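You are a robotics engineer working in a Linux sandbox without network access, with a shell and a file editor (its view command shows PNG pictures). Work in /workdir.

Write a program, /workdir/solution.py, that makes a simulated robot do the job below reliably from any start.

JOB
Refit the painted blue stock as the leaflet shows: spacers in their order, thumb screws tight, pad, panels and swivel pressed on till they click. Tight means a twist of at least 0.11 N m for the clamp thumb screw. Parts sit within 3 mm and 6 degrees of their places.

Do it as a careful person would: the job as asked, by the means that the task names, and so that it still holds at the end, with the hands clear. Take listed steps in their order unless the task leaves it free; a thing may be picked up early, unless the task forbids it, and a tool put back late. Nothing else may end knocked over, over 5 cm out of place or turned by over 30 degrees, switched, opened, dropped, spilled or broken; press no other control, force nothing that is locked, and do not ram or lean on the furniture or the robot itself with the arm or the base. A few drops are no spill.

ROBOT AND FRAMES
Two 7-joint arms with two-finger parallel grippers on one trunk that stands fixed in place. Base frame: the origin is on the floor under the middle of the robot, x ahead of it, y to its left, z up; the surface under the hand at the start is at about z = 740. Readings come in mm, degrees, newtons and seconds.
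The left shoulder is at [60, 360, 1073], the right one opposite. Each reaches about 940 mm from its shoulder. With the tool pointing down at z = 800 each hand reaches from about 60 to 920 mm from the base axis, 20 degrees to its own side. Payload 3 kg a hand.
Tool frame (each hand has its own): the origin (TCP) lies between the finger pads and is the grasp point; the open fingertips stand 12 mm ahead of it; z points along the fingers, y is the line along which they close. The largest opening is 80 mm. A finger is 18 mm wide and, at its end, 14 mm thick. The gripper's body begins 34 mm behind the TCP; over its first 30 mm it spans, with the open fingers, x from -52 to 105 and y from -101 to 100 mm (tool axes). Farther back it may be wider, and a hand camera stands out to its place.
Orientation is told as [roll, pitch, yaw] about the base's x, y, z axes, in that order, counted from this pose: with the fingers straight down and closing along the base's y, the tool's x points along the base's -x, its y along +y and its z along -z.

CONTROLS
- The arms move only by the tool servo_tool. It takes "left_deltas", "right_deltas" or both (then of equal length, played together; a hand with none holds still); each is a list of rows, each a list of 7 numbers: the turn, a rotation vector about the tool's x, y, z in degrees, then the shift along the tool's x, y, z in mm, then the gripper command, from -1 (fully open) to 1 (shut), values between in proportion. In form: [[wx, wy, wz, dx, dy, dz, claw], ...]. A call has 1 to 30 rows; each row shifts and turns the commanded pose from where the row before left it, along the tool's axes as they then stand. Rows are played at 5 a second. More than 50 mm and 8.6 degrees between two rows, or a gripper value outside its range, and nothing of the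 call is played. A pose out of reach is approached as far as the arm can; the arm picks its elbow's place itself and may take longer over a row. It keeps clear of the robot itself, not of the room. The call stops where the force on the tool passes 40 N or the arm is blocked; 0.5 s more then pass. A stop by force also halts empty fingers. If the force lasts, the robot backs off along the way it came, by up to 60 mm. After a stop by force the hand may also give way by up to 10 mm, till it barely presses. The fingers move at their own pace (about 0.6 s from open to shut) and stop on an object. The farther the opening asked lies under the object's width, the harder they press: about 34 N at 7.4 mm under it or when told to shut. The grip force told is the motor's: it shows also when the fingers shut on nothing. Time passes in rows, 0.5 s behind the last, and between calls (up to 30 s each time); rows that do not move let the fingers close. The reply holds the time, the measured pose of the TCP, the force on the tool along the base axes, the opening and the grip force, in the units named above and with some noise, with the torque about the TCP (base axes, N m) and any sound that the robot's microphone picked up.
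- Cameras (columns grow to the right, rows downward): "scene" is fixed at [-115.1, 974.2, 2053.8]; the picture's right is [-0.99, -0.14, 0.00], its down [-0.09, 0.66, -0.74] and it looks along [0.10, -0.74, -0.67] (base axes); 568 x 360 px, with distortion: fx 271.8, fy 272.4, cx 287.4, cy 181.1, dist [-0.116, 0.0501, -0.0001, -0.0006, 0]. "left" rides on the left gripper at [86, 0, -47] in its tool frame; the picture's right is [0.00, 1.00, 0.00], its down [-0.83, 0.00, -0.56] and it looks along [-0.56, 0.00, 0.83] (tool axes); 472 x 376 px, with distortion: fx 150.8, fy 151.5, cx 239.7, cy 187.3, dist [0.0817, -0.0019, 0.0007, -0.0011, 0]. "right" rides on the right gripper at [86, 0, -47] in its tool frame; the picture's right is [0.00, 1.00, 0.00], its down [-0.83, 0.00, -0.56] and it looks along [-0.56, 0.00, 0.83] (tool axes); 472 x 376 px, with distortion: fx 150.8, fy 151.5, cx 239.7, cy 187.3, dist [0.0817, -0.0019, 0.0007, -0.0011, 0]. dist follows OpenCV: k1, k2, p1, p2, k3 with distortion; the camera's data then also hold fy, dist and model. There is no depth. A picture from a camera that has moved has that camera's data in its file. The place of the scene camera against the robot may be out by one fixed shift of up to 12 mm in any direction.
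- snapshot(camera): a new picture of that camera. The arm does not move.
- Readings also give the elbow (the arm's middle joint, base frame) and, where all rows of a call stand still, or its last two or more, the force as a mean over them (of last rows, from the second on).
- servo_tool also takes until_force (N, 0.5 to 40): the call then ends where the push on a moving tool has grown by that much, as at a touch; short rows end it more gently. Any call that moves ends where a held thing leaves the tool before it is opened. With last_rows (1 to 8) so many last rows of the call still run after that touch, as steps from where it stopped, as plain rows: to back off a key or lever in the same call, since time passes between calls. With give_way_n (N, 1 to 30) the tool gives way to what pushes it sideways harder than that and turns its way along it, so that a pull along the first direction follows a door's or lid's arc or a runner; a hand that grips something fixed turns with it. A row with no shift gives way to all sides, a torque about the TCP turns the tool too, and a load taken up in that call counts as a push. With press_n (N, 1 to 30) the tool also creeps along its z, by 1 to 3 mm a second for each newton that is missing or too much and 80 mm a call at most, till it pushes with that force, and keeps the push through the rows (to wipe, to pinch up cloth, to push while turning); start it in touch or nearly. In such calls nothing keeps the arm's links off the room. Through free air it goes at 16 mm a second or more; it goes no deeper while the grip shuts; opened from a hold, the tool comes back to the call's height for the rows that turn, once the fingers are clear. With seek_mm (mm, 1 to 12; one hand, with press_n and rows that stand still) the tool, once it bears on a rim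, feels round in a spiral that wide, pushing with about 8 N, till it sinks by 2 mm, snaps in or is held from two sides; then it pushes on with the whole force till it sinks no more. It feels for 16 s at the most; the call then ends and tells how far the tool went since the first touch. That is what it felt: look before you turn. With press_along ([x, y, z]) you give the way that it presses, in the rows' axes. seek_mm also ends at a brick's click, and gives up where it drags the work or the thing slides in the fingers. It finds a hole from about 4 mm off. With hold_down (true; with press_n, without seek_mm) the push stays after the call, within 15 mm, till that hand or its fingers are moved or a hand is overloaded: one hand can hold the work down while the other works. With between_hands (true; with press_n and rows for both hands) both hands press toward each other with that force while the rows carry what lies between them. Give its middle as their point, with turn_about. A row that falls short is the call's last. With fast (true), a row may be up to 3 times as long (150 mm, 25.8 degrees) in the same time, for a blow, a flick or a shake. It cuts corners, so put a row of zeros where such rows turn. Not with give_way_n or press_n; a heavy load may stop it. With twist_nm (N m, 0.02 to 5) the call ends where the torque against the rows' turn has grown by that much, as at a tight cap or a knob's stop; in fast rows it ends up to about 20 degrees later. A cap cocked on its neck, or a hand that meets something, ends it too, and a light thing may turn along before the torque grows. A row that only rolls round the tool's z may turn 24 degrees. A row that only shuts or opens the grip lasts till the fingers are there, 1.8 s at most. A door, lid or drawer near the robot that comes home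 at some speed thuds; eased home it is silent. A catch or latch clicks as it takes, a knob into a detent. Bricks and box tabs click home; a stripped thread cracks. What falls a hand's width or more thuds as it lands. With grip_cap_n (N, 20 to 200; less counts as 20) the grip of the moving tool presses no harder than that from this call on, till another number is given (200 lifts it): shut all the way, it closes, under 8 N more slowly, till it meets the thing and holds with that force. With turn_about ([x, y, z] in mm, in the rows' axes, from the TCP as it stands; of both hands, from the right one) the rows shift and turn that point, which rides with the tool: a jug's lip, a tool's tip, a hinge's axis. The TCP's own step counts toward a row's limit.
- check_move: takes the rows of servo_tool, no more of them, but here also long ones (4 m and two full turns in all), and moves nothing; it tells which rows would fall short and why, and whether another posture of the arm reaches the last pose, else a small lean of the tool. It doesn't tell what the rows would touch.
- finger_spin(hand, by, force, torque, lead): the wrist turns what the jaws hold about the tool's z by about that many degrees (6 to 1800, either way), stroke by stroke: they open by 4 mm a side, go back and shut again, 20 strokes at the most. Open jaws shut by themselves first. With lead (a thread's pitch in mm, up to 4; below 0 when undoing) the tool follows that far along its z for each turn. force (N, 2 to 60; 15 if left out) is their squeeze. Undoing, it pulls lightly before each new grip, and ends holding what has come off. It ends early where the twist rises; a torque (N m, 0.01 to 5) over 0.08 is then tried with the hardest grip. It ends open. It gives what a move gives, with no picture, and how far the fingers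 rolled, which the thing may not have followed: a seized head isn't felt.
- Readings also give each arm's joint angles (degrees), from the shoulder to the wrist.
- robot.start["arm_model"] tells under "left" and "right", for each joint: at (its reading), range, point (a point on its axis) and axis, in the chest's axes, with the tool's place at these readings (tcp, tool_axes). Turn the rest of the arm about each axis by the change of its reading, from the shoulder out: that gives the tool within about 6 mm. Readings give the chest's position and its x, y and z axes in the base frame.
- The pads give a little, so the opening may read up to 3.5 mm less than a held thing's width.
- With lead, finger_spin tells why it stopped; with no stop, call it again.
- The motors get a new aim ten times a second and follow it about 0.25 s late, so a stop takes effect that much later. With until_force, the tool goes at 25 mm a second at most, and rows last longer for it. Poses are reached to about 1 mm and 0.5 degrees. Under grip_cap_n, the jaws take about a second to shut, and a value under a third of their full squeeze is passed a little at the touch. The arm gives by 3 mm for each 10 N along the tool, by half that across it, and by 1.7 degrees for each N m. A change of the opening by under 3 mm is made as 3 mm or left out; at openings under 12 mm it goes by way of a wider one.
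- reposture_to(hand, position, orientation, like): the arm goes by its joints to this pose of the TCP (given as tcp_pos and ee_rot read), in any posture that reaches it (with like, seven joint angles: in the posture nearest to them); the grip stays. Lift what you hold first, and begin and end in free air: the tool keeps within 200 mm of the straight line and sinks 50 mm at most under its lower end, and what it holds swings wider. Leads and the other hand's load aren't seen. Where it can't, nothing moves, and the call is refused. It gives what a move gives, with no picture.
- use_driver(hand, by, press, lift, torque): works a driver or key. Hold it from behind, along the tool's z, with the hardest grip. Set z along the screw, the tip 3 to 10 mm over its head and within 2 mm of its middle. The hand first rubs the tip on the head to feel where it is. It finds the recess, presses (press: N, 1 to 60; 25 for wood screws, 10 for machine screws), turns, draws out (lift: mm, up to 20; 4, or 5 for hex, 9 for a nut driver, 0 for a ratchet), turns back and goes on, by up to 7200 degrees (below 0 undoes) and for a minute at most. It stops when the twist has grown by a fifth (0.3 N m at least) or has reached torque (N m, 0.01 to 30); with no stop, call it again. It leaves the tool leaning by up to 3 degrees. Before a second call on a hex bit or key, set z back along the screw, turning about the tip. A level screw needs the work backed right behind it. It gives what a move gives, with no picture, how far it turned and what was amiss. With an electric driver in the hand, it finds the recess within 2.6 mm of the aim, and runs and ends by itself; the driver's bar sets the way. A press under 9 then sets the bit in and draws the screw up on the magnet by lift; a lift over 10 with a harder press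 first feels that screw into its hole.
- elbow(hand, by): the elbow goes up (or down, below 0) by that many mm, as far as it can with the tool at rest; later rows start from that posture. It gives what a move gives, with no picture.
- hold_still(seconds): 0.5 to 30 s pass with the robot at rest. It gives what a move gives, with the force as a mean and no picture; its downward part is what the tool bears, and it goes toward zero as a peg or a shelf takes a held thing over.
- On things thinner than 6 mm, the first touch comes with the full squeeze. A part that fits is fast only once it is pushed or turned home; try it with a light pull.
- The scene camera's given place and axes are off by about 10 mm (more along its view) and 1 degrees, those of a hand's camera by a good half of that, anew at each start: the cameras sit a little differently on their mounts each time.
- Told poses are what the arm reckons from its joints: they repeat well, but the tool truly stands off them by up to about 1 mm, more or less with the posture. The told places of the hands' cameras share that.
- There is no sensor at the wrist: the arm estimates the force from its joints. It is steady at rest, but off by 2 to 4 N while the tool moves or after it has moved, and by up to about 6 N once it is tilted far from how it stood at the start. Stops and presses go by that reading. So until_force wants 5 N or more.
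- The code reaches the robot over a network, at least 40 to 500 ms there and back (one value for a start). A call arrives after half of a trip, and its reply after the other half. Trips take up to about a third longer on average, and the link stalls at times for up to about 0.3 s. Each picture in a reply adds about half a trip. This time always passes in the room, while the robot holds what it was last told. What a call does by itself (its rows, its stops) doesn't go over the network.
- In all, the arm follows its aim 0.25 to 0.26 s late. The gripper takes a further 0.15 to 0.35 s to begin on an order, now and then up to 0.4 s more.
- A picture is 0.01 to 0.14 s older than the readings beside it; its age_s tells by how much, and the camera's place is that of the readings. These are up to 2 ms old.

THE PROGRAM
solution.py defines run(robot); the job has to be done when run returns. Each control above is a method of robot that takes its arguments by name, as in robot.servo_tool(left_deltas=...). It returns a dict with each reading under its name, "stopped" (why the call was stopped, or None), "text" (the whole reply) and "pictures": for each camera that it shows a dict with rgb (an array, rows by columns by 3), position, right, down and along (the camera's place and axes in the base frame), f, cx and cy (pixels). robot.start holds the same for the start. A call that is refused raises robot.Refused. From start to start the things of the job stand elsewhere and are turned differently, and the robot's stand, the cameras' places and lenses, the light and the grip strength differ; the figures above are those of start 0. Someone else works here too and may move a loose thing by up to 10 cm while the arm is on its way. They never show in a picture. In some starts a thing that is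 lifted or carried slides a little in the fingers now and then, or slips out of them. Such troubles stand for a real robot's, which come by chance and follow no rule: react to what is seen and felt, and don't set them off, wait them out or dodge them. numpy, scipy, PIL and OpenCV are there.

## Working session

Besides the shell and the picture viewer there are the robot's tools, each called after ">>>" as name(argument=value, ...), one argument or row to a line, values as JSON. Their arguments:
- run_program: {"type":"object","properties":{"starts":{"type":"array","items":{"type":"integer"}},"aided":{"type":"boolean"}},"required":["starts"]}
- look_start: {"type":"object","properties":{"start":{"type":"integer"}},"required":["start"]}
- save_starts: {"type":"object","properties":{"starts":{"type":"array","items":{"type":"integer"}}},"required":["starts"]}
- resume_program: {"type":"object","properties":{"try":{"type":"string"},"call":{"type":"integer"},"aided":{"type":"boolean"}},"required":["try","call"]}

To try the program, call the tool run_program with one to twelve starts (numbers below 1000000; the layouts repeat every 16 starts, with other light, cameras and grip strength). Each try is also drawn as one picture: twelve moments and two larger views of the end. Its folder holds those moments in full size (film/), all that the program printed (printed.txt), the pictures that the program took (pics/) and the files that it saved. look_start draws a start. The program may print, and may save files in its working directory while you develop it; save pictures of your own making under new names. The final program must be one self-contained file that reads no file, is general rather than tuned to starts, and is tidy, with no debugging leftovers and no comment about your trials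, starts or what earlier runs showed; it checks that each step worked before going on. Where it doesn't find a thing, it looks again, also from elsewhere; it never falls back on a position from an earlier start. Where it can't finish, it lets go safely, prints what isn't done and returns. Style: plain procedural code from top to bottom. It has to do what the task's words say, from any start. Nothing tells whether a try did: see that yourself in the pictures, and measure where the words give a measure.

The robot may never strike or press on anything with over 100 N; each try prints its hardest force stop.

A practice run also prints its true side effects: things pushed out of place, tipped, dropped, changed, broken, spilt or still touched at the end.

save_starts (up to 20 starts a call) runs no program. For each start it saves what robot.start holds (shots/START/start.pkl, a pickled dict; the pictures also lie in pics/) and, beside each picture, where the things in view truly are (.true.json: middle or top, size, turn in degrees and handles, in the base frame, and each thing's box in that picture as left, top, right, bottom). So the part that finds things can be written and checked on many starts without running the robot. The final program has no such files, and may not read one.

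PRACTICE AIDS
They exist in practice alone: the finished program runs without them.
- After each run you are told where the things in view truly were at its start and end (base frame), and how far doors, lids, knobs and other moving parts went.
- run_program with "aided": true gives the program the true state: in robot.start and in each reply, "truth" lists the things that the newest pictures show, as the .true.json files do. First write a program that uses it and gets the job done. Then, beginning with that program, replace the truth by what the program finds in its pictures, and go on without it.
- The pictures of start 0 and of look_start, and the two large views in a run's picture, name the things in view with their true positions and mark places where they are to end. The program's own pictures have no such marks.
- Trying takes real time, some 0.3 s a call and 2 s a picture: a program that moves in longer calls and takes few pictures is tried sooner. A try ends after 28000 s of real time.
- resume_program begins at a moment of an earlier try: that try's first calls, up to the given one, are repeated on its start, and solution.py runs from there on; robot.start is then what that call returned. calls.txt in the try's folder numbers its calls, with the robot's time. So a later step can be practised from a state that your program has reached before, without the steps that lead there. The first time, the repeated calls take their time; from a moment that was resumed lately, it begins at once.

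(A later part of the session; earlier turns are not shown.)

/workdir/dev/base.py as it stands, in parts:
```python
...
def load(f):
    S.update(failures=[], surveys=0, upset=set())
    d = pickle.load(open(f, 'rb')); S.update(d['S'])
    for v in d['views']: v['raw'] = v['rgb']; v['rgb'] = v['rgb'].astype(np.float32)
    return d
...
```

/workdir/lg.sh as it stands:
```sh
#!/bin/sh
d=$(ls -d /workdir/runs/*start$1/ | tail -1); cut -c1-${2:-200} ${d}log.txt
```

>>> run_program(
  starts=[243,244,245,246,247,248,249,250,251,252,253,254],
  aided=true,
)

```text
start 243: the program ran to its end; ended at 2008 s after 1581 calls; force stops 0; side effects: painted swivel on the floor; picture: runs/094_start243/film.png
truly, at the start (base frame, mm): white butt spacer middle [635.0, -364.0, 771.0], turned 0.0 degrees; grey butt spacer middle [635.0, -259.0, 771.0], turned 0.0 degrees; orange butt spacer middle [635.0, -312.0, 771.0], turned 0.0 degrees; blue cheek rest middle [457.0, -405.0, 771.0], turned -170.0 degrees; black recoil pad middle [635.0, -418.0, 771.0], turned 0.0 degrees; clamp thumb screw middle [766.0, 185.0, 749.0], turned -37.0 degrees; clamp thumb screw middle [477.0, 54.0, 766.0], turned 89.0 degrees; carbon side panel middle [755.0, 100.0, 748.0], turned -87.0 degrees; rubber grip panel middle [563.0, 367.0, 762.0], turned -144.0 degrees; push button swivel middle [469.0, 245.0, 784.0], turned 0.0 degrees; blue butt stock middle [626.0, 42.0, 785.0], turned -90.0 degrees; beige work board middle [580.0, -30.0, 764.0], turned -90.0 degrees; wooden rod handle middle [860.0, 445.0, 811.0], turned -90.0 degrees; brass rod guide middle [715.0, 495.0, 767.0], turned -90.0 degrees; stock leaflet middle [891.0, -59.0, 873.0], turned -86.0 degrees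; yellow spout cap middle [810.0, 515.0, 772.0], turned -90.0 degrees
truly, at the end (base frame, mm): white butt spacer middle [624.0, -130.0, 784.0], turned -1.0 degrees; grey butt spacer middle [624.0, -138.0, 784.0], turned -1.0 degrees; orange butt spacer middle [624.0, -146.0, 784.0], turned -1.0 degrees; blue cheek rest middle [587.0, -32.0, 785.0], turned -91.0 degrees; black recoil pad middle [623.0, -163.0, 785.0], turned -1.0 degrees; clamp thumb screw middle [598.0, -71.0, 808.0], turned -150.0 degrees; clamp thumb screw middle [600.0, 7.0, 808.0], turned -130.0 degrees; carbon side panel middle [650.0, -7.0, 805.0], turned -91.0 degrees; rubber grip panel middle [653.0, 139.0, 806.0], turned -92.0 degrees; blue butt stock middle [627.0, 42.0, 785.0], turned -91.0 degrees; beige work board middle [580.0, -29.0, 764.0], turned -90.0 degrees; stock leaflet middle [891.0, -59.0, 873.0], turned -86.0 degrees
trying again: the first thumb screw has slipped
trying again: the first thumb screw has slipped
trying again: the second thumb screw has slipped
trying again: the second thumb screw has been moved
trying again: the second thumb screw has slipped
trying again: the rubber panel has slipped
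trying again: the swivel has slipped
trying again: the swivel has slipped
trying again: the swivel is not where it was
trying again: the swivel is not where it was
trying again: the swivel is not where it was
trying again: the swivel is nowhere to be seen
trying again: the swivel is not where it was
done

start 244: the program ran to its end; ended at 2483 s after 1896 calls; force stops 0; side effects: none; picture: runs/094_start244/film.png
truly, at the start (base frame, mm): white butt spacer middle [585.0, -214.0, 771.0], turned 0.0 degrees; grey butt spacer middle [585.0, -109.0, 771.0], turned 0.0 degrees; orange butt spacer middle [585.0, -162.0, 771.0], turned 0.0 degrees; blue cheek rest middle [413.0, 1.0, 771.0], turned 151.0 degrees; black recoil pad middle [585.0, -268.0, 771.0], turned 0.0 degrees; clamp thumb screw middle [513.0, 422.0, 766.0], turned -32.0 degrees; clamp thumb screw middle [501.0, 502.0, 766.0], turned -54.0 degrees; carbon side panel middle [698.0, 448.0, 755.0], turned 47.0 degrees; rubber grip panel middle [369.0, 286.0, 756.0], turned 52.0 degrees; push button swivel middle [419.0, 395.0, 784.0], turned 0.0 degrees; blue butt stock middle [576.0, 193.0, 785.0], turned -90.0 degrees; beige work board middle [530.0, 120.0, 764.0], turned -90.0 degrees; stock leaflet middle [844.0, 108.0, 873.0], turned -87.0 degrees
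truly, at the end (base frame, mm): white butt spacer middle [573.0, 22.0, 784.0], turned -1.0 degrees; grey butt spacer middle [573.0, 14.0, 784.0], turned -1.0 degrees; orange butt spacer middle [573.0, 6.0, 784.0], turned -1.0 degrees; blue cheek rest middle [535.0, 120.0, 785.0], turned -91.0 degrees; black recoil pad middle [572.0, -11.0, 785.0], turned -1.0 degrees; clamp thumb screw middle [548.0, 159.0, 808.0], turned -155.0 degrees; clamp thumb screw middle [547.0, 81.0, 808.0], turned 75.0 degrees; carbon side panel middle [598.0, 146.0, 805.0], turned 89.0 degrees; rubber grip panel middle [601.0, 292.0, 806.0], turned 89.0 degrees; push button swivel middle [609.0, 53.0, 824.0], turned -73.0 degrees; blue butt stock middle [575.0, 194.0, 785.0], turned -91.0 degrees; beige work board middle [530.0, 121.0, 764.0], turned -90.0 degrees; stock leaflet middle [844.0, 108.0, 873.0], turned -87.0 degrees
trying again: the first thumb screw has slipped
trying again: the first thumb screw has slipped
trying again: the second thumb screw has slipped
trying again: the fingers did not get down beside the second thumb screw
trying again: the second thumb screw has slipped
trying again: the rubber panel has slipped
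trying again: the carbon panel has slipped
trying again: the swivel has slipped
trying again: the swivel is not where it was
trying again: the swivel is not where it was
trying again: the swivel is not where it was
trying again: the swivel is not where it was
trying again: the swivel is not where it was
trying again: the swivel is not where it was
done

start 245: the program ran to its end; ended at 2385 s after 1649 calls; force stops 1, the hardest at 40 N; side effects: none; picture: runs/094_start245/film.png
truly, at the start (base frame, mm): white butt spacer middle [685.0, -264.0, 771.0], turned 0.0 degrees; grey butt spacer middle [685.0, -159.0, 771.0], turned 0.0 degrees; orange butt spacer middle [685.0, -212.0, 771.0], turned 0.0 degrees; blue cheek rest middle [523.0, -3.0, 771.0], turned 88.0 degrees; black recoil pad middle [685.0, -318.0, 771.0], turned 0.0 degrees; clamp thumb screw middle [492.0, 499.0, 766.0], turned -131.0 degrees; clamp thumb screw middle [573.0, 384.0, 762.0], turned -104.0 degrees; carbon side panel middle [697.0, 355.0, 760.0], turned 167.0 degrees; rubber grip panel middle [795.0, 322.0, 750.0], turned -1.0 degrees; push button swivel middle [519.0, 345.0, 784.0], turned 0.0 degrees; blue butt stock middle [676.0, 143.0, 785.0], turned -90.0 degrees; beige work board middle [630.0, 70.0, 764.0], turned -90.0 degrees; stock leaflet middle [926.0, 48.0, 873.0], turned -97.0 degrees
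truly, at the end (base frame, mm): white butt spacer middle [673.0, -28.0, 784.0], turned -1.0 degrees; grey butt spacer middle [673.0, -36.0, 784.0], turned -1.0 degrees; orange butt spacer middle [673.0, -44.0, 784.0], turned -1.0 degrees; blue cheek rest middle [636.0, 70.0, 785.0], turned -91.0 degrees; black recoil pad middle [672.0, -61.0, 785.0], turned -1.0 degrees; clamp thumb screw middle [649.0, 109.0, 808.0], turned -104.0 degrees; clamp thumb screw middle [647.0, 31.0, 808.0], turned 17.0 degrees; carbon side panel middle [699.0, 96.0, 805.0], turned 89.0 degrees; rubber grip panel middle [702.0, 242.0, 806.0], turned -92.0 degrees; push button swivel middle [704.0, -1.0, 815.0], turned -92.0 degrees; blue butt stock middle [676.0, 144.0, 785.0], turned -91.0 degrees; beige work board middle [630.0, 71.0, 764.0], turned -90.0 degrees; stock leaflet middle [926.0, 48.0, 873.0], turned -97.0 degrees
trying again: the first thumb screw has slipped
trying again: the first thumb screw has slipped
trying again: the first thumb screw did not find its holes
trying again: the first thumb screw is not in its seat
trying again: the rubber panel has slipped
trying again: the carbon panel has slipped
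done

start 246: the program ran to its end; ended at 1835 s after 1437 calls; force stops 0; side effects: none; picture: runs/094_start246/film.png
truly, at the start (base frame, mm): white butt spacer middle [635.0, -214.0, 771.0], turned 0.0 degrees; grey butt spacer middle [635.0, -109.0, 771.0], turned 0.0 degrees; orange butt spacer middle [635.0, -162.0, 771.0], turned 0.0 degrees; blue cheek rest middle [465.0, 4.0, 771.0], turned -140.0 degrees; black recoil pad middle [635.0, -268.0, 771.0], turned 0.0 degrees; clamp thumb screw middle [613.0, 410.0, 765.0], turned 114.0 degrees; clamp thumb screw middle [459.0, 283.0, 765.0], turned -36.0 degrees; carbon side panel middle [740.0, 430.0, 755.0], turned -118.0 degrees; rubber grip panel middle [412.0, 458.0, 750.0], turned 168.0 degrees; push button swivel middle [469.0, 395.0, 784.0], turned 0.0 degrees; blue butt stock middle [626.0, 193.0, 785.0], turned -90.0 degrees; beige work board middle [580.0, 120.0, 764.0], turned -90.0 degrees
truly, at the end (base frame, mm): white butt spacer middle [622.0, 22.0, 784.0], turned -2.0 degrees; grey butt spacer middle [622.0, 14.0, 784.0], turned -2.0 degrees; orange butt spacer middle [622.0, 6.0, 784.0], turned -2.0 degrees; blue cheek rest middle [586.0, 120.0, 785.0], turned -92.0 degrees; black recoil pad middle [621.0, -12.0, 785.0], turned -2.0 degrees; clamp thumb screw middle [596.0, 81.0, 808.0], turned 167.0 degrees; clamp thumb screw middle [599.0, 159.0, 808.0], turned -165.0 degrees; carbon side panel middle [648.0, 145.0, 805.0], turned -92.0 degrees; rubber grip panel middle [652.0, 291.0, 806.0], turned -92.0 degrees; push button swivel middle [653.0, 49.0, 815.0], turned -92.0 degrees; blue butt stock middle [626.0, 193.0, 785.0], turned -92.0 degrees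; beige work board middle [580.0, 121.0, 764.0], turned -90.0 degrees; stock leaflet middle [938.0, 144.0, 873.0], turned -104.0 degrees
trying again: the orange spacer has slipped
trying again: the first thumb screw has slipped
trying again: the rubber panel has slipped
trying again: the carbon panel has slipped
trying again: the swivel has slipped
done

start 247: the program ran to its end; ended at 2583 s after 1917 calls; force stops 0; side effects: none; picture: runs/094_start247/film.png
truly, at the start (base frame, mm): white butt spacer middle [685.0, -314.0, 771.0], turned 0.0 degrees; grey butt spacer middle [685.0, -209.0, 771.0], turned 0.0 degrees; orange butt spacer middle [685.0, -262.0, 771.0], turned 0.0 degrees; blue cheek rest middle [539.0, 49.0, 771.0], turned 92.0 degrees; black recoil pad middle [685.0, -368.0, 771.0], turned 0.0 degrees; clamp thumb screw middle [767.0, 289.0, 765.0], turned -115.0 degrees; clamp thumb screw middle [503.0, 224.0, 765.0], turned 75.0 degrees; carbon side panel middle [769.0, 380.0, 757.0], turned -49.0 degrees; rubber grip panel middle [559.0, 407.0, 762.0], turned -12.0 degrees; push button swivel middle [519.0, 295.0, 784.0], turned 0.0 degrees; blue butt stock middle [676.0, 93.0, 785.0], turned -90.0 degrees; beige work board middle [630.0, 20.0, 764.0], turned -90.0 degrees; stock leaflet middle [926.0, 100.0, 873.0], turned -87.0 degrees; wooden rod handle middle [910.0, 495.0, 811.0], turned -90.0 degrees; brass rod guide middle [765.0, 545.0, 767.0], turned -90.0 degrees
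truly, at the end (base frame, mm): white butt spacer middle [678.0, -77.0, 784.0], turned -1.0 degrees; grey butt spacer middle [678.0, -85.0, 784.0], turned -1.0 degrees; orange butt spacer middle [678.0, -93.0, 784.0], turned -1.0 degrees; blue cheek rest middle [639.0, 21.0, 785.0], turned -91.0 degrees; black recoil pad middle [677.0, -111.0, 785.0], turned -1.0 degrees; clamp thumb screw middle [651.0, -19.0, 808.0], turned -164.0 degrees; clamp thumb screw middle [651.0, 59.0, 808.0], turned -133.0 degrees; carbon side panel middle [804.0, 222.0, 748.0], turned -92.0 degrees; rubber grip panel middle [703.0, 193.0, 806.0], turned -91.0 degrees; push button swivel middle [633.0, 160.0, 759.0], turned 64.0 degrees; blue butt stock middle [678.0, 94.0, 785.0], turned -91.0 degrees; beige work board middle [630.0, 21.0, 764.0], turned -90.0 degrees; stock leaflet middle [929.0, 101.0, 873.0], turned -88.0 degrees
trying again: the first thumb screw has slipped
trying again: the rubber panel has slipped
trying again: the carbon panel has slipped
trying again: the carbon panel cannot be gripped for its seat
trying again: the carbon panel cannot be gripped for its seat
trying again: the carbon panel cannot be gripped for its seat
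trying again: the carbon panel is not where it was
trying again: the carbon panel cannot be gripped for its seat
trying again: the carbon panel is not where it was
trying again: the swivel has slipped
trying again: the swivel cannot be set upright
trying again: the swivel cannot be set upright
trying again: the swivel cannot be set upright
trying again: the swivel cannot be set upright
trying again: the swivel cannot be set upright
trying again: the swivel cannot be set upright
done

start 248: the program ran to its end; ended at 2169 s after 1414 calls; force stops 0; side effects: none; picture: runs/094_start248/film.png
truly, at the start (base frame, mm): white butt spacer middle [535.0, -214.0, 771.0], turned 0.0 degrees; grey butt spacer middle [535.0, -109.0, 771.0], turned 0.0 degrees; orange butt spacer middle [535.0, -162.0, 771.0], turned 0.0 degrees; blue cheek rest middle [367.0, -49.0, 771.0], turned 85.0 degrees; black recoil pad middle [535.0, -268.0, 771.0], turned 0.0 degrees; clamp thumb screw middle [370.0, 358.0, 765.0], turned -5.0 degrees; clamp thumb screw middle [335.0, 214.0, 765.0], turned -55.0 degrees; carbon side panel middle [536.0, 502.0, 764.0], turned -140.0 degrees; rubber grip panel middle [321.0, 278.0, 756.0], turned 91.0 degrees; push button swivel middle [369.0, 395.0, 784.0], turned 0.0 degrees; blue butt stock middle [526.0, 193.0, 785.0], turned -90.0 degrees; beige work board middle [480.0, 120.0, 764.0], turned -90.0 degrees; stock leaflet middle [805.0, 180.0, 873.0], turned -101.0 degrees
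truly, at the end (base frame, mm): white butt spacer middle [524.0, 22.0, 784.0], turned -1.0 degrees; grey butt spacer middle [524.0, 14.0, 784.0], turned -1.0 degrees; orange butt spacer middle [524.0, 6.0, 784.0], turned -1.0 degrees; blue cheek rest middle [487.0, 120.0, 785.0], turned -91.0 degrees; black recoil pad middle [524.0, -11.0, 785.0], turned -1.0 degrees; clamp thumb screw middle [499.0, 159.0, 808.0], turned 75.0 degrees; clamp thumb screw middle [498.0, 81.0, 808.0], turned -161.0 degrees; carbon side panel middle [549.0, 146.0, 805.0], turned -91.0 degrees; rubber grip panel middle [552.0, 292.0, 806.0], turned 88.0 degrees; push button swivel middle [555.0, 48.0, 815.0], turned 86.0 degrees; blue butt stock middle [526.0, 194.0, 785.0], turned -91.0 degrees; beige work board middle [480.0, 121.0, 764.0], turned -90.0 degrees; stock leaflet middle [805.0, 180.0, 873.0], turned -101.0 degrees
trying again: the fingers did not get down beside the cheek rest
trying again: the first thumb screw has slipped
trying again: the first thumb screw has slipped
trying again: the rubber panel has slipped
trying again: the carbon panel has slipped
trying again: the carbon panel has slipped
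trying again: the swivel has slipped
done

start 249: the program ran to its end; ended at 1905 s after 1365 calls; force stops 0; side effects: none; picture: runs/094_start249/film.png
truly, at the start (base frame, mm): white butt spacer middle [685.0, -364.0, 771.0], turned 0.0 degrees; grey butt spacer middle [685.0, -259.0, 771.0], turned 0.0 degrees; orange butt spacer middle [685.0, -312.0, 771.0], turned 0.0 degrees; blue cheek rest middle [503.0, -278.0, 771.0], turned -100.0 degrees; black recoil pad middle [685.0, -418.0, 771.0], turned 0.0 degrees; clamp thumb screw middle [647.0, 414.0, 753.0], turned -7.0 degrees; clamp thumb screw middle [470.0, 36.0, 754.0], turned 132.0 degrees; carbon side panel middle [780.0, 280.0, 755.0], turned 31.0 degrees; rubber grip panel middle [482.0, 393.0, 757.0], turned -21.0 degrees; push button swivel middle [519.0, 245.0, 784.0], turned 0.0 degrees; blue butt stock middle [676.0, 43.0, 785.0], turned -90.0 degrees; beige work board middle [630.0, -30.0, 764.0], turned -90.0 degrees
truly, at the end (base frame, mm): white butt spacer middle [679.0, -127.0, 784.0], turned 0.0 degrees; grey butt spacer middle [678.0, -135.0, 784.0], turned 0.0 degrees; orange butt spacer middle [679.0, -143.0, 784.0], turned 0.0 degrees; blue cheek rest middle [638.0, -29.0, 785.0], turned -90.0 degrees; black recoil pad middle [678.0, -160.0, 785.0], turned 0.0 degrees; clamp thumb screw middle [651.0, -69.0, 808.0], turned -174.0 degrees; clamp thumb screw middle [651.0, 9.0, 808.0], turned -105.0 degrees; carbon side panel middle [701.0, -3.0, 805.0], turned -90.0 degrees; rubber grip panel middle [702.0, 143.0, 806.0], turned -90.0 degrees; push button swivel middle [794.0, -86.0, 749.0], turned 29.0 degrees; blue butt stock middle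 [677.0, 45.0, 785.0], turned -90.0 degrees; beige work board middle [630.0, -29.0, 764.0], turned -90.0 degrees; stock leaflet middle [963.0, -43.0, 873.0], turned -95.0 degrees
trying again: the first thumb screw has slipped
trying again: the rubber panel has slipped
trying again: the rubber panel has slipped
trying again: the swivel has slipped
trying again: the swivel is not where it was
trying again: the swivel is not where it was
trying again: the swivel is not where it was
trying again: the swivel is not where it was
trying again: the swivel is not where it was
trying again: the swivel is not where it was
done

start 250: the program ran to its end; ended at 2115 s after 1535 calls; force stops 0; side effects: painted screw0 on the floor; picture: runs/094_start250/film.png
truly, at the start (base frame, mm): white butt spacer middle [685.0, -264.0, 771.0], turned 0.0 degrees; grey butt spacer middle [685.0, -159.0, 771.0], turned 0.0 degrees; orange butt spacer middle [685.0, -212.0, 771.0], turned 0.0 degrees; blue cheek rest middle [505.0, -42.0, 771.0], turned 41.0 degrees; black recoil pad middle [685.0, -318.0, 771.0], turned 0.0 degrees; clamp thumb screw middle [477.0, 475.0, 765.0], turned -105.0 degrees; clamp thumb screw middle [579.0, 106.0, 765.0], turned 53.0 degrees; carbon side panel middle [789.0, 401.0, 755.0], turned -163.0 degrees; rubber grip panel middle [554.0, 252.0, 762.0], turned 21.0 degrees; push button swivel middle [519.0, 345.0, 784.0], turned 0.0 degrees; blue butt stock middle [676.0, 142.0, 785.0], turned -90.0 degrees; beige work board middle [630.0, 70.0, 764.0], turned -90.0 degrees
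truly, at the end (base frame, mm): white butt spacer middle [679.0, -27.0, 784.0], turned 0.0 degrees; grey butt spacer middle [679.0, -35.0, 784.0], turned 0.0 degrees; orange butt spacer middle [679.0, -43.0, 784.0], turned 0.0 degrees; blue cheek rest middle [639.0, 70.0, 785.0], turned -91.0 degrees; black recoil pad middle [679.0, -61.0, 785.0], turned 0.0 degrees; clamp thumb screw middle [345.0, 258.0, 10.0], turned 75.0 degrees; clamp thumb screw middle [651.0, 31.0, 808.0], turned -177.0 degrees; carbon side panel middle [745.0, 215.0, 797.0], turned 131.0 degrees; rubber grip panel middle [702.0, 243.0, 806.0], turned -91.0 degrees; push button swivel middle [709.0, 0.0, 815.0], turned -92.0 degrees; blue butt stock middle [678.0, 144.0, 785.0], turned -90.0 degrees; beige work board middle [630.0, 70.0, 764.0], turned -90.0 degrees; stock leaflet middle [933.0, -2.0, 873.0], turned -93.0 degrees
trying again: the second thumb screw has slipped
trying again: the recoil pad has slipped
trying again: the first thumb screw has slipped
trying again: the first thumb screw is not where it was
trying again: the first thumb screw is not where it was
trying again: the first thumb screw is not where it was
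trying again: the first thumb screw is not where it was
trying again: the first thumb screw is nowhere to be seen
trying again: the first thumb screw is nowhere to be seen
trying again: the carbon panel has slipped
trying again: the carbon panel is not where it was
trying again: the carbon panel is nowhere to be seen
trying again: the carbon panel is nowhere to be seen
trying again: the carbon panel is nowhere to be seen
trying again: the carbon panel is nowhere to be seen
trying again: the carbon panel is nowhere to be seen
done

start 251: the program ran to its end; ended at 2348 s after 1445 calls; force stops 1, the hardest at 40 N; side effects: none; picture: runs/094_start251/film.png
truly, at the start (base frame, mm): white butt spacer middle [585.0, -364.0, 771.0], turned 0.0 degrees; grey butt spacer middle [585.0, -259.0, 771.0], turned 0.0 degrees; orange butt spacer middle [585.0, -312.0, 771.0], turned 0.0 degrees; blue cheek rest middle [432.0, -436.0, 771.0], turned 103.0 degrees; black recoil pad middle [585.0, -418.0, 771.0], turned 0.0 degrees; clamp thumb screw middle [526.0, 247.0, 765.0], turned 147.0 degrees; clamp thumb screw middle [481.0, 343.0, 761.0], turned 156.0 degrees; carbon side panel middle [415.0, 144.0, 760.0], turned -77.0 degrees; rubber grip panel middle [662.0, 319.0, 763.0], turned -47.0 degrees; push button swivel middle [419.0, 245.0, 784.0], turned 0.0 degrees; blue butt stock middle [576.0, 43.0, 785.0], turned -90.0 degrees; beige work board middle [530.0, -30.0, 764.0], turned -90.0 degrees; stock leaflet middle [870.0, 2.0, 873.0], turned -108.0 degrees; wooden rod handle middle [810.0, 445.0, 811.0], turned -90.0 degrees
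truly, at the end (base frame, mm): white butt spacer middle [572.0, -131.0, 784.0], turned -2.0 degrees; grey butt spacer middle [572.0, -139.0, 784.0], turned -2.0 degrees; orange butt spacer middle [572.0, -147.0, 784.0], turned -2.0 degrees; blue cheek rest middle [536.0, -33.0, 785.0], turned -92.0 degrees; black recoil pad middle [571.0, -165.0, 785.0], turned -2.0 degrees; clamp thumb screw middle [549.0, 6.0, 808.0], turned -85.0 degrees; clamp thumb screw middle [547.0, -72.0, 808.0], turned -148.0 degrees; carbon side panel middle [599.0, -8.0, 805.0], turned -92.0 degrees; rubber grip panel middle [603.0, 138.0, 806.0], turned -92.0 degrees; push button swivel middle [706.0, -152.0, 748.0], turned -26.0 degrees; blue butt stock middle [576.0, 40.0, 785.0], turned -92.0 degrees; beige work board middle [530.0, -29.0, 764.0], turned -90.0 degrees; stock leaflet middle [870.0, 2.0, 873.0], turned -108.0 degrees
trying again: the first thumb screw has slipped
trying again: the second thumb screw has slipped
trying again: the swivel has slipped
trying again: the swivel has slipped
trying again: the swivel is not where it was
trying again: the swivel is not where it was
trying again: the swivel is not where it was
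trying again: the swivel is not where it was
trying again: the swivel is not where it was
done

start 252: the program ran to its end; ended at 3023 s after 1912 calls; force stops 0; side effects: none; picture: runs/094_start252/film.png
truly, at the start (base frame, mm): white butt spacer middle [635.0, -264.0, 771.0], turned 0.0 degrees; grey butt spacer middle [635.0, -159.0, 771.0], turned 0.0 degrees; orange butt spacer middle [635.0, -212.0, 771.0], turned 0.0 degrees; blue cheek rest middle [470.0, -28.0, 771.0], turned 66.0 degrees; black recoil pad middle [635.0, -318.0, 771.0], turned 0.0 degrees; clamp thumb screw middle [535.0, 351.0, 766.0], turned -147.0 degrees; clamp thumb screw middle [508.0, 258.0, 766.0], turned -112.0 degrees; carbon side panel middle [743.0, 431.0, 755.0], turned 129.0 degrees; rubber grip panel middle [632.0, 403.0, 762.0], turned 132.0 degrees; push button swivel middle [469.0, 345.0, 784.0], turned 0.0 degrees; blue butt stock middle [626.0, 143.0, 785.0], turned -90.0 degrees; beige work board middle [580.0, 70.0, 764.0], turned -90.0 degrees
truly, at the end (base frame, mm): white butt spacer middle [626.0, -28.0, 784.0], turned -1.0 degrees; grey butt spacer middle [626.0, -36.0, 784.0], turned -1.0 degrees; orange butt spacer middle [626.0, -44.0, 784.0], turned -1.0 degrees; blue cheek rest middle [587.0, 70.0, 785.0], turned -91.0 degrees; black recoil pad middle [625.0, -62.0, 785.0], turned -1.0 degrees; clamp thumb screw middle [600.0, 30.0, 808.0], turned 106.0 degrees; clamp thumb screw middle [601.0, 108.0, 808.0], turned 16.0 degrees; carbon side panel middle [651.0, 95.0, 805.0], turned 89.0 degrees; rubber grip panel middle [654.0, 241.0, 806.0], turned 90.0 degrees; push button swivel middle [654.0, -28.0, 811.0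], turned -58.0 degrees; blue butt stock middle [628.0, 143.0, 785.0], turned -91.0 degrees; beige work board middle [580.0, 70.0, 764.0], turned -90.0 degrees; stock leaflet middle [911.0, 48.0, 873.0], turned -93.0 degrees
trying again: the first thumb screw has slipped
trying again: the first thumb screw has slipped
trying again: the first thumb screw cannot be gripped for its seat
trying again: the rubber panel has slipped
trying again: the carbon panel has slipped
trying again: the carbon panel has slipped
trying again: the carbon panel has slipped
trying again: the swivel has slipped
trying again: the swivel is not where it was
trying again: the swivel is not where it was
trying again: the swivel is not where it was
trying again: the swivel is not where it was
trying again: the swivel is not where it was
trying again: the swivel is not where it was
done

start 253: the program ran to its end; ended at 2553 s after 2189 calls; force stops 2, the hardest at 40 N; side effects: none; picture: runs/094_start253/film.png
truly, at the start (base frame, mm): white butt spacer middle [635.0, -264.0, 771.0], turned 0.0 degrees; grey butt spacer middle [635.0, -159.0, 771.0], turned 0.0 degrees; orange butt spacer middle [635.0, -212.0, 771.0], turned 0.0 degrees; blue cheek rest middle [469.0, -338.0, 771.0], turned 114.0 degrees; black recoil pad middle [635.0, -318.0, 771.0], turned 0.0 degrees; clamp thumb screw middle [616.0, 449.0, 765.0], turned -62.0 degrees; clamp thumb screw middle [517.0, 158.0, 765.0], turned 10.0 degrees; carbon side panel middle [729.0, 435.0, 756.0], turned -177.0 degrees; rubber grip panel middle [482.0, 258.0, 762.0], turned 125.0 degrees; push button swivel middle [469.0, 345.0, 784.0], turned 0.0 degrees; blue butt stock middle [626.0, 143.0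, 785.0], turned -90.0 degrees; beige work board middle [580.0, 70.0, 764.0], turned -90.0 degrees
truly, at the end (base frame, mm): white butt spacer middle [625.0, -28.0, 784.0], turned -2.0 degrees; grey butt spacer middle [625.0, -36.0, 784.0], turned -2.0 degrees; orange butt spacer middle [624.0, -45.0, 784.0], turned -1.0 degrees; blue cheek rest middle [588.0, 70.0, 785.0], turned -92.0 degrees; black recoil pad middle [624.0, -62.0, 785.0], turned -1.0 degrees; clamp thumb screw middle [601.0, 108.0, 808.0], turned -135.0 degrees; clamp thumb screw middle [599.0, 30.0, 808.0], turned 2.0 degrees; carbon side panel middle [651.0, 95.0, 812.0], turned 89.0 degrees; rubber grip panel middle [654.0, 241.0, 806.0], turned 89.0 degrees; push button swivel middle [656.0, -1.0, 815.0], turned -94.0 degrees; blue butt stock middle [627.0, 143.0, 785.0], turned -91.0 degrees; beige work board middle [581.0, 71.0, 764.0], turned -90.0 degrees; stock leaflet middle [918.0, 30.0, 873.0], turned -88.0 degrees
trying again: the first thumb screw has slipped
trying again: the first thumb screw has slipped
trying again: the second thumb screw has slipped
trying again: the second thumb screw did not find its holes
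trying again: the second thumb screw did not find its holes
trying again: the rubber panel has been moved
trying again: the carbon panel has slipped
trying again: the carbon panel has slipped
done

start 254: the program ran to its end; ended at 2409 s after 1583 calls; force stops 0; side effects: none; picture: runs/094_start254/film.png
truly, at the start (base frame, mm): white butt spacer middle [585.0, -364.0, 771.0], turned 0.0 degrees; grey butt spacer middle [585.0, -259.0, 771.0], turned 0.0 degrees; orange butt spacer middle [585.0, -312.0, 771.0], turned 0.0 degrees; blue cheek rest middle [419.0, 22.0, 771.0], turned 163.0 degrees; black recoil pad middle [585.0, -418.0, 771.0], turned 0.0 degrees; clamp thumb screw middle [531.0, 268.0, 765.0], turned 119.0 degrees; clamp thumb screw middle [690.0, 341.0, 765.0], turned -45.0 degrees; carbon side panel middle [630.0, 320.0, 764.0], turned -90.0 degrees; rubber grip panel middle [496.0, 356.0, 762.0], turned 88.0 degrees; push button swivel middle [419.0, 245.0, 784.0], turned 0.0 degrees; blue butt stock middle [576.0, 43.0, 785.0], turned -90.0 degrees; beige work board middle [530.0, -30.0, 764.0], turned -90.0 degrees
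truly, at the end (base frame, mm): white butt spacer middle [572.0, -129.0, 784.0], turned -2.0 degrees; grey butt spacer middle [572.0, -137.0, 784.0], turned -2.0 degrees; orange butt spacer middle [571.0, -145.0, 784.0], turned -2.0 degrees; blue cheek rest middle [536.0, -31.0, 785.0], turned -92.0 degrees; black recoil pad middle [571.0, -162.0, 785.0], turned -2.0 degrees; clamp thumb screw middle [549.0, 8.0, 808.0], turned 154.0 degrees; clamp thumb screw middle [546.0, -70.0, 808.0], turned 15.0 degrees; carbon side panel middle [598.0, -6.0, 805.0], turned -92.0 degrees; rubber grip panel middle [603.0, 140.0, 806.0], turned 88.0 degrees; push button swivel middle [604.0, -102.0, 815.0], turned -92.0 degrees; blue butt stock middle [576.0, 43.0, 785.0], turned -92.0 degrees; beige work board middle [530.0, -29.0, 764.0], turned -90.0 degrees; stock leaflet middle [842.0, -49.0, 873.0], turned -89.0 degrees
trying again: the first thumb screw has slipped
trying again: the second thumb screw has slipped
trying again: the rubber panel has slipped
trying again: the carbon panel has slipped
trying again: the swivel has slipped
trying again: the swivel is not where it was
trying again: the fingers did not get down beside the swivel
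trying again: the fingers did not get down beside the swivel
done
```

```bash
cd /workdir && for s in 244 247 249 251 252 254; do echo "== $s"; ./lg.sh $s 175 | awk '/PART swivel/{p=1} p' | grep -v "score -\?0.0\|SHORT\|leaflet\|  stock\|survey\|PART\|recover swivel\|shut on\|picked\|home" | uniq -f2 | cut -c12- | sed "s/<run_path>.Trouble: //; s/\['f', 'refit'.*//; s/ pics.*//" | sed -n 3,16p; done
```

```text
== 244
  INJECTED SLIP swivel over [  27.7 -144.6  840.1]
TROUBLE the swivel has slipped ['refit', 'f', 'refit', 'bring', 'drop_in', 'look_in_hand', 'f', 'look_in_hand', 'check_grip']
   fit swivel score 0.12 at [  28.4 -142.1  821.6] yaw -3.3 tilt 0.3 | err [-5.  -1.3  3.3] true yaw -73.0 tilt 0
   fit swivel score 0.13 at [ 25.6   5.2 805.7] yaw 131.7 tilt 94.7 | err [ -2.9 147.1 -18.8] true yaw -73.0 tilt 0
   far swivel score 0.14 at [-60.1  91.3 810.9] yaw -176.0 tilt 58.4
TROUBLE the swivel is not where it was ['refit', 'f', 'refit', 'f', 'recover', 'locate']
   far swivel score 0.17 at [ 15.6 -81.4 810. ] yaw -176.8 tilt 48.6
   fit swivel score 0.10 at [ 24.7   3.1 808.3] yaw 132.7 tilt 95.4 | err [ -3.8 145.2 -16.2] true yaw -73.0 tilt 0
   fit swivel score 0.16 at [ 12.5  36.5 807. ] yaw -118.8 tilt 105.0 | err [-19.1 182.1 -18.5] true yaw -73.0 tilt 0
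   fit swivel score 0.10 at [ 24.7   3.1 808.3] yaw 132.7 tilt 95.4 | err [ -3.8 145.2 -16.2] true yaw -73.0 tilt 0
   fit swivel score 0.16 at [ 12.5  36.5 807. ] yaw -118.8 tilt 105.0 | err [-19.1 182.1 -18.5] true yaw -73.0 tilt 0
   fit swivel score 0.12 at [-29.6 127.3 807.7] yaw -126.2 tilt 97.5
TROUBLE the swivel is not where it was ['refit', 'f', 'refit', 'f', 'recover', 'locate']
   far swivel score 0.14 at [  37.2 -115.6  801.4] yaw 107.1 tilt 90.0 | err [  9.1  26.9 -22.6] true yaw -73.0 tilt 0
== 247
  pick left swivel cost 0.9 lean [-0.7  0.2] yaw 11 at [0.  0.  8.5] cant None
  INJECTED SLIP swivel near [-30.4 -28.6 866.4]
TROUBLE the swivel has slipped ['refit', 'f', 'refit', 'bring', 'drop_in', 'travel', 'check_grip']
   far swivel score 0.11 at [-19.2  58.1 760.5] yaw 92.5 tilt 88.3 | err [18.7 -7.3  1.7] true yaw 64.0 tilt 90
   far swivel score 0.17 at [ 64.2  85.6 802.7] yaw 176.2 tilt 34.2 | err [104.4  17.   48.4] true yaw 64.0 tilt 90
   far swivel score 0.11 at [-19.2  58.1 760.5] yaw 92.5 tilt 88.3 | err [18.7 -7.3  1.7] true yaw 64.0 tilt 90
   far swivel score 0.17 at [ 64.2  85.6 802.7] yaw 176.2 tilt 34.2 | err [104.4  17.   48.4] true yaw 64.0 tilt 90
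   fit swivel score 0.14 at [-35.4  51.7 758.5] yaw -41.4 tilt 80.8
   fit swivel score 0.12 at [-26.4  15.1 809.5] yaw -77.8 tilt 90.5
   fit swivel score 0.14 at [-35.4  51.7 758.5] yaw -41.4 tilt 80.8
   fit swivel score 0.12 at [-26.4  15.1 809.5] yaw -77.8 tilt 90.5
   fit swivel score 0.36 at [-47.4  69.9 761.4] yaw 74.0 tilt 92.8 | err [ 0.9 -0.   2.1] true yaw 64.0 tilt 90
TROUBLE the swivel cannot be set upright ['refit', 'f', 'refit', 'f', 'recover']
   fit swivel score 0.34 at [-47.2  69.8 761.7] yaw 74.6 tilt 93.0 | err [ 1.1 -0.1  2.4] true yaw 64.0 tilt 90
== 249
  INJECTED SLIP swivel over [  31.8 -142.9  842.4]
TROUBLE the swivel has slipped ['refit', 'f', 'refit', 'bring', 'drop_in', 'look_in_hand', 'f', 'look_in_hand', 'check_grip']
TROUBLE the swivel is not where it was ['refit', 'f', 'refit', 'f', 'recover', 'locate']
   far swivel score 0.19 at [  93.7 -149.6  759.7] yaw 160.0 tilt 83.2 | err [ 38.   25.8 -50.6] true yaw -176.0 tilt 90
   far swivel score 0.22 at [   6.5 -155.5  814.4] yaw -81.1 tilt 80.5 | err [-40.5  14.1   4.3] true yaw -176.0 tilt 90
   far swivel score 0.30 at [  65.2 -176.2  808.6] yaw -168.7 tilt 64.4 | err [ 7.9 -3.6  0. ] true yaw -176.0 tilt 90
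TROUBLE the swivel is not where it was ['refit', 'f', 'refit', 'f', 'recover', 'locate']
   far swivel score 0.51 at [  53.2 -166.4  811.3] yaw 1.2 tilt 89.6 | err [ 1.2 -1.2  0.4] true yaw -176.0 tilt 90
   fit swivel score 0.39 at [  51.4 -166.6  810.1] yaw -13.7 tilt 87.1 | err [-0.6 -1.4 -0.6] true yaw -176.0 tilt 90
  nudge swivel from [  30.7 -170.6  822.4] (array([-12.,  -0.,   0.]), -0.023614013822458806) by [40. -0.  0.]
     feel right [40. -0.  0.] went 13.9 at [  44.6 -171.2  822.8] F [1.4 1.8 0.5] stop
TROUBLE the swivel is not where it was ['refit', 'f', 'refit', 'f', 'recover', 'locate']
   far swivel score 0.12 at [  98.2 -118.2  757.9] yaw -137.4 tilt 99.0 | err [-14.3   8.9   8. ] true yaw 29.0 tilt 78
TROUBLE the swivel is not where it was ['refit', 'f', 'refit', 'f', 'recover', 'locate']
== 251
      heard: thud
  INJECTED SLIP swivel near [-84.5  66.3 864.6]
TROUBLE the swivel has slipped ['refit', 'f', 'refit', 'bring', 'drop_in', 'travel', 'check_grip']
   fit swivel score 0.36 at [-107.7   86.9  759.1] yaw -163.4 tilt 89.8 | err [-0.2  0.8  0.1] true yaw 16.0 tilt 90
   fit swivel score 0.35 at [-107.9   87.2  758.9] yaw -167.0 tilt 90.9 | err [-0.4  1.1 -0.2] true yaw 16.0 tilt 90
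   fit swivel score 0.35 at [-107.9   87.2  758.9] yaw -167.2 tilt 91.0 | err [-0.4  1.1 -0.2] true yaw 16.0 tilt 90
  nudge swivel from [-89.1  86.7 768.9] (array([  0., -16.,   0.]), 14.772112139820965) by [-77.4 -20.4   0. ]
     feel right [-77.4 -20.4   0. ] went 2.0 at [-90.9  85.3 770.2] F [ 1.   0.1 -0.7] stop
   fit swivel score 0.35 at [-111.5   85.   759.7] yaw -173.3 tilt 92.5 | err [0.  0.9 0.4] true yaw 15.0 tilt 90
  carry swivel to [  28.3 -146.9  811.2] yaw -92
  pick right swivel cost 4.5 lean [ 3.  -1.2] yaw 105 at [-10.9  -3.6  -8.5] cant None
  pass_on right taker at [ 1.   0.  23.7] z [-0.5  0.  -0.9] to [  28.3 -146.9  811.2]
  passed [78.0, 2.6, -39.4, 137.7, 131.3, 25.8, -164.5] [-32.5, -17.7, 12.8, 148.7, 5.2, 48.8, -24.1]
  INJECTED SLIP swivel over [  27.  -146.9  856.6]
== 252
TROUBLE the swivel has slipped ['refit', 'f', 'refit', 'bring', 'drop_in', 'look_in_hand', 'f', 'look_in_hand', 'check_grip']
   fit swivel score 0.16 at [ 15.5 -41.1 809.7] yaw 75.0 tilt 96.4 | err [  9.9 141.4 -14.9] true yaw -88.0 tilt 0
   fit swivel score 0.10 at [ 17.8  -3.7 811.1] yaw 71.7 tilt 70.9
   fit swivel score 0.10 at [   1.1 -193.7  809.3] yaw 101.1 tilt 77.8
   fit swivel score 0.10 at [ 17.8  -3.7 811.1] yaw 71.7 tilt 70.9
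   fit swivel score 0.10 at [   1.1 -193.7  809.3] yaw 101.1 tilt 77.8
   fit swivel score 0.13 at [  38.6 -100.8  816.2] yaw -175.9 tilt 117.7 | err [ 43.7  82.1 -10.4] true yaw -88.0 tilt 0
   fit swivel score 0.25 at [-26.3 -83.8 812.1] yaw 160.2 tilt 66.4 | err [-27.9 103.3  -9.7] true yaw -88.0 tilt 0
TROUBLE the swivel is not where it was ['refit', 'f', 'refit', 'f', 'recover', 'locate']
   far swivel score 0.13 at [ 14.6 -76.4 815.3] yaw 171.3 tilt 98.6
   far swivel score 0.12 at [   1.7 -251.9  758. ] yaw 80.1 tilt 86.7 | err [  2.7 -64.1 -65.7] true yaw -88.0 tilt 0
   far swivel score 0.11 at [   0.1 -192.5  806.1] yaw -1.5 tilt 92.6 | err [ -2.1  -5.3 -18.1] true yaw -88.0 tilt 0
   far swivel score 0.12 at [   1.7 -251.9  758. ] yaw 80.1 tilt 86.7 | err [  2.7 -64.1 -65.7] true yaw -88.0 tilt 0
   far swivel score 0.11 at [   0.1 -192.5  806.1] yaw -1.5 tilt 92.6 | err [ -2.1  -5.3 -18.1] true yaw -88.0 tilt 0
== 254
  INJECTED SLIP swivel over [  27.6 -144.5  840.7]
TROUBLE the swivel has slipped ['refit', 'f', 'refit', 'bring', 'drop_in', 'look_in_hand', 'f', 'look_in_hand', 'check_grip']
   far swivel score 0.11 at [ 25.4   7.2 805.1] yaw 144.8 tilt 94.3 | err [ 157.  -448.9 -163.3] true yaw 0.0 tilt 1
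   fit swivel score 0.10 at [ 16.6 -87.  805.1] yaw -153.3 tilt 70.1 | err [ 137.1 -543.3 -160.9] true yaw 0.0 tilt 1
   fit swivel score 0.10 at [  -9.5 -155.7  809.5] yaw -61.4 tilt 78.7 | err [ 116.5 -618.1 -157.4] true yaw 0.0 tilt 1
   far swivel score 0.11 at [ 25.4   7.2 805.1] yaw 144.8 tilt 94.3 | err [ 157.  -448.9 -163.3] true yaw 0.0 tilt 1
   fit swivel score 0.10 at [ 16.6 -87.  805.1] yaw -153.3 tilt 70.1 | err [ 137.1 -543.3 -160.9] true yaw 0.0 tilt 1
   fit swivel score 0.10 at [  -9.5 -155.7  809.5] yaw -61.4 tilt 78.7 | err [ 116.5 -618.1 -157.4] true yaw 0.0 tilt 1
   fit swivel score 0.16 at [ 11.9 -54.6 809.8] yaw -133.2 tilt 93.9 | err [ 143.4 -511.7 -158.6] true yaw 0.0 tilt 1
   fit swivel score 0.10 at [ 18.   51.  808.9] yaw 5.0 tilt 89.6 | err [ 144.2 -400.1 -159.1] true yaw 0.0 tilt 1
TROUBLE the swivel is not where it was ['refit', 'f', 'refit', 'f', 'recover', 'locate']
      heard: thud
   far swivel score 0.35 at [-84.7 370.8 749.4] yaw -95.0 tilt 82.6 | err [-0.  -0.7  1.1] true yaw 66.0 tilt 81
   far swivel score 0.10 at [ 34.2 480.  746.2] yaw -180.0 tilt 80.6 | err [112.1 104.8  -1.9] true yaw 66.0 tilt 81
```

```bash
cd /workdir && cat > dev/crops.py <<'EOF'
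# usage: crops.py run:x,y,z:from:to ... -> 3 nearest crops for each
import sys, json, glob, os, numpy as np
from PIL import Image, ImageDraw
rows = []
for arg in sys.argv[1:]:
    run, P, a, b = arg.split(':'); P = np.array(list(map(float, P.split(',')))); out = []
    for f in glob.glob('runs/%s/pics/*.json' % run):
        n = int(os.path.basename(f).split('_')[0])
        if not int(a) <= n <= int(b) or 'scene' in f or 'true' in f: continue
        c = json.load(open(f)); d = P - np.array(c['position']); l = np.array([d @ np.array(c[k]) for k in ('right', 'down', 'along')])
        if l[2] < 30: continue
        r2 = (l[0] ** 2 + l[1] ** 2) / l[2] ** 2
        u, v = np.array([c['cx'], c['cy']]) + c['f'] * l[:2] / l[2] * (1 + c['dist'][0] * r2)
        if 40 < u < 430 and 30 < v < 290: out.append((round(np.linalg.norm(d)), n, f, u, v, tuple(np.round(d / 25))))
    seen, pick = set(), []
    for e in sorted(out):
        if e[5] not in seen: seen.add(e[5]); pick.append(e)
    ims = []
    for dist, n, f, u, v, _ in pick[:3]:
        R = 65
        im = Image.open(f[:-5] + '.png').convert('RGB').crop((int(u - R), int(v - R), int(u + R), int(v + R))).resize((240, 240), Image.BICUBIC)
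        im = Image.fromarray((255 * (np.array(im) / 255.) ** 0.7).astype(np.uint8))
        ImageDraw.Draw(im).text((3, 3), '%s %d d=%d' % (run[-3:], n, dist), fill=(255, 0, 0)); ims.append(im)
    rows.append(ims)
W = Image.new('RGB', (240 * 6, 240 * ((len(rows) + 1) // 2)))
for j, ims in enumerate(rows):
    for i, im in enumerate(ims): W.paste(im, ((j % 2 * 3 + i) * 240, j // 2 * 240))
W.save('v/a.png')
EOF
python3 dev/crops.py 094_start244:609,53,824:1700:9999 094_start247:633,160,759:1800:9999 094_start249:794,-86,749:1200:9999 094_start251:706,-152,748:1300:9999 094_start252:654,-28,811:1750:9999 094_start250:745,215,797:1200:9999 094_start247:804,222,748:1400:9999 094_start253:651,95,812:1800:9999
```

```text
(no output)
```

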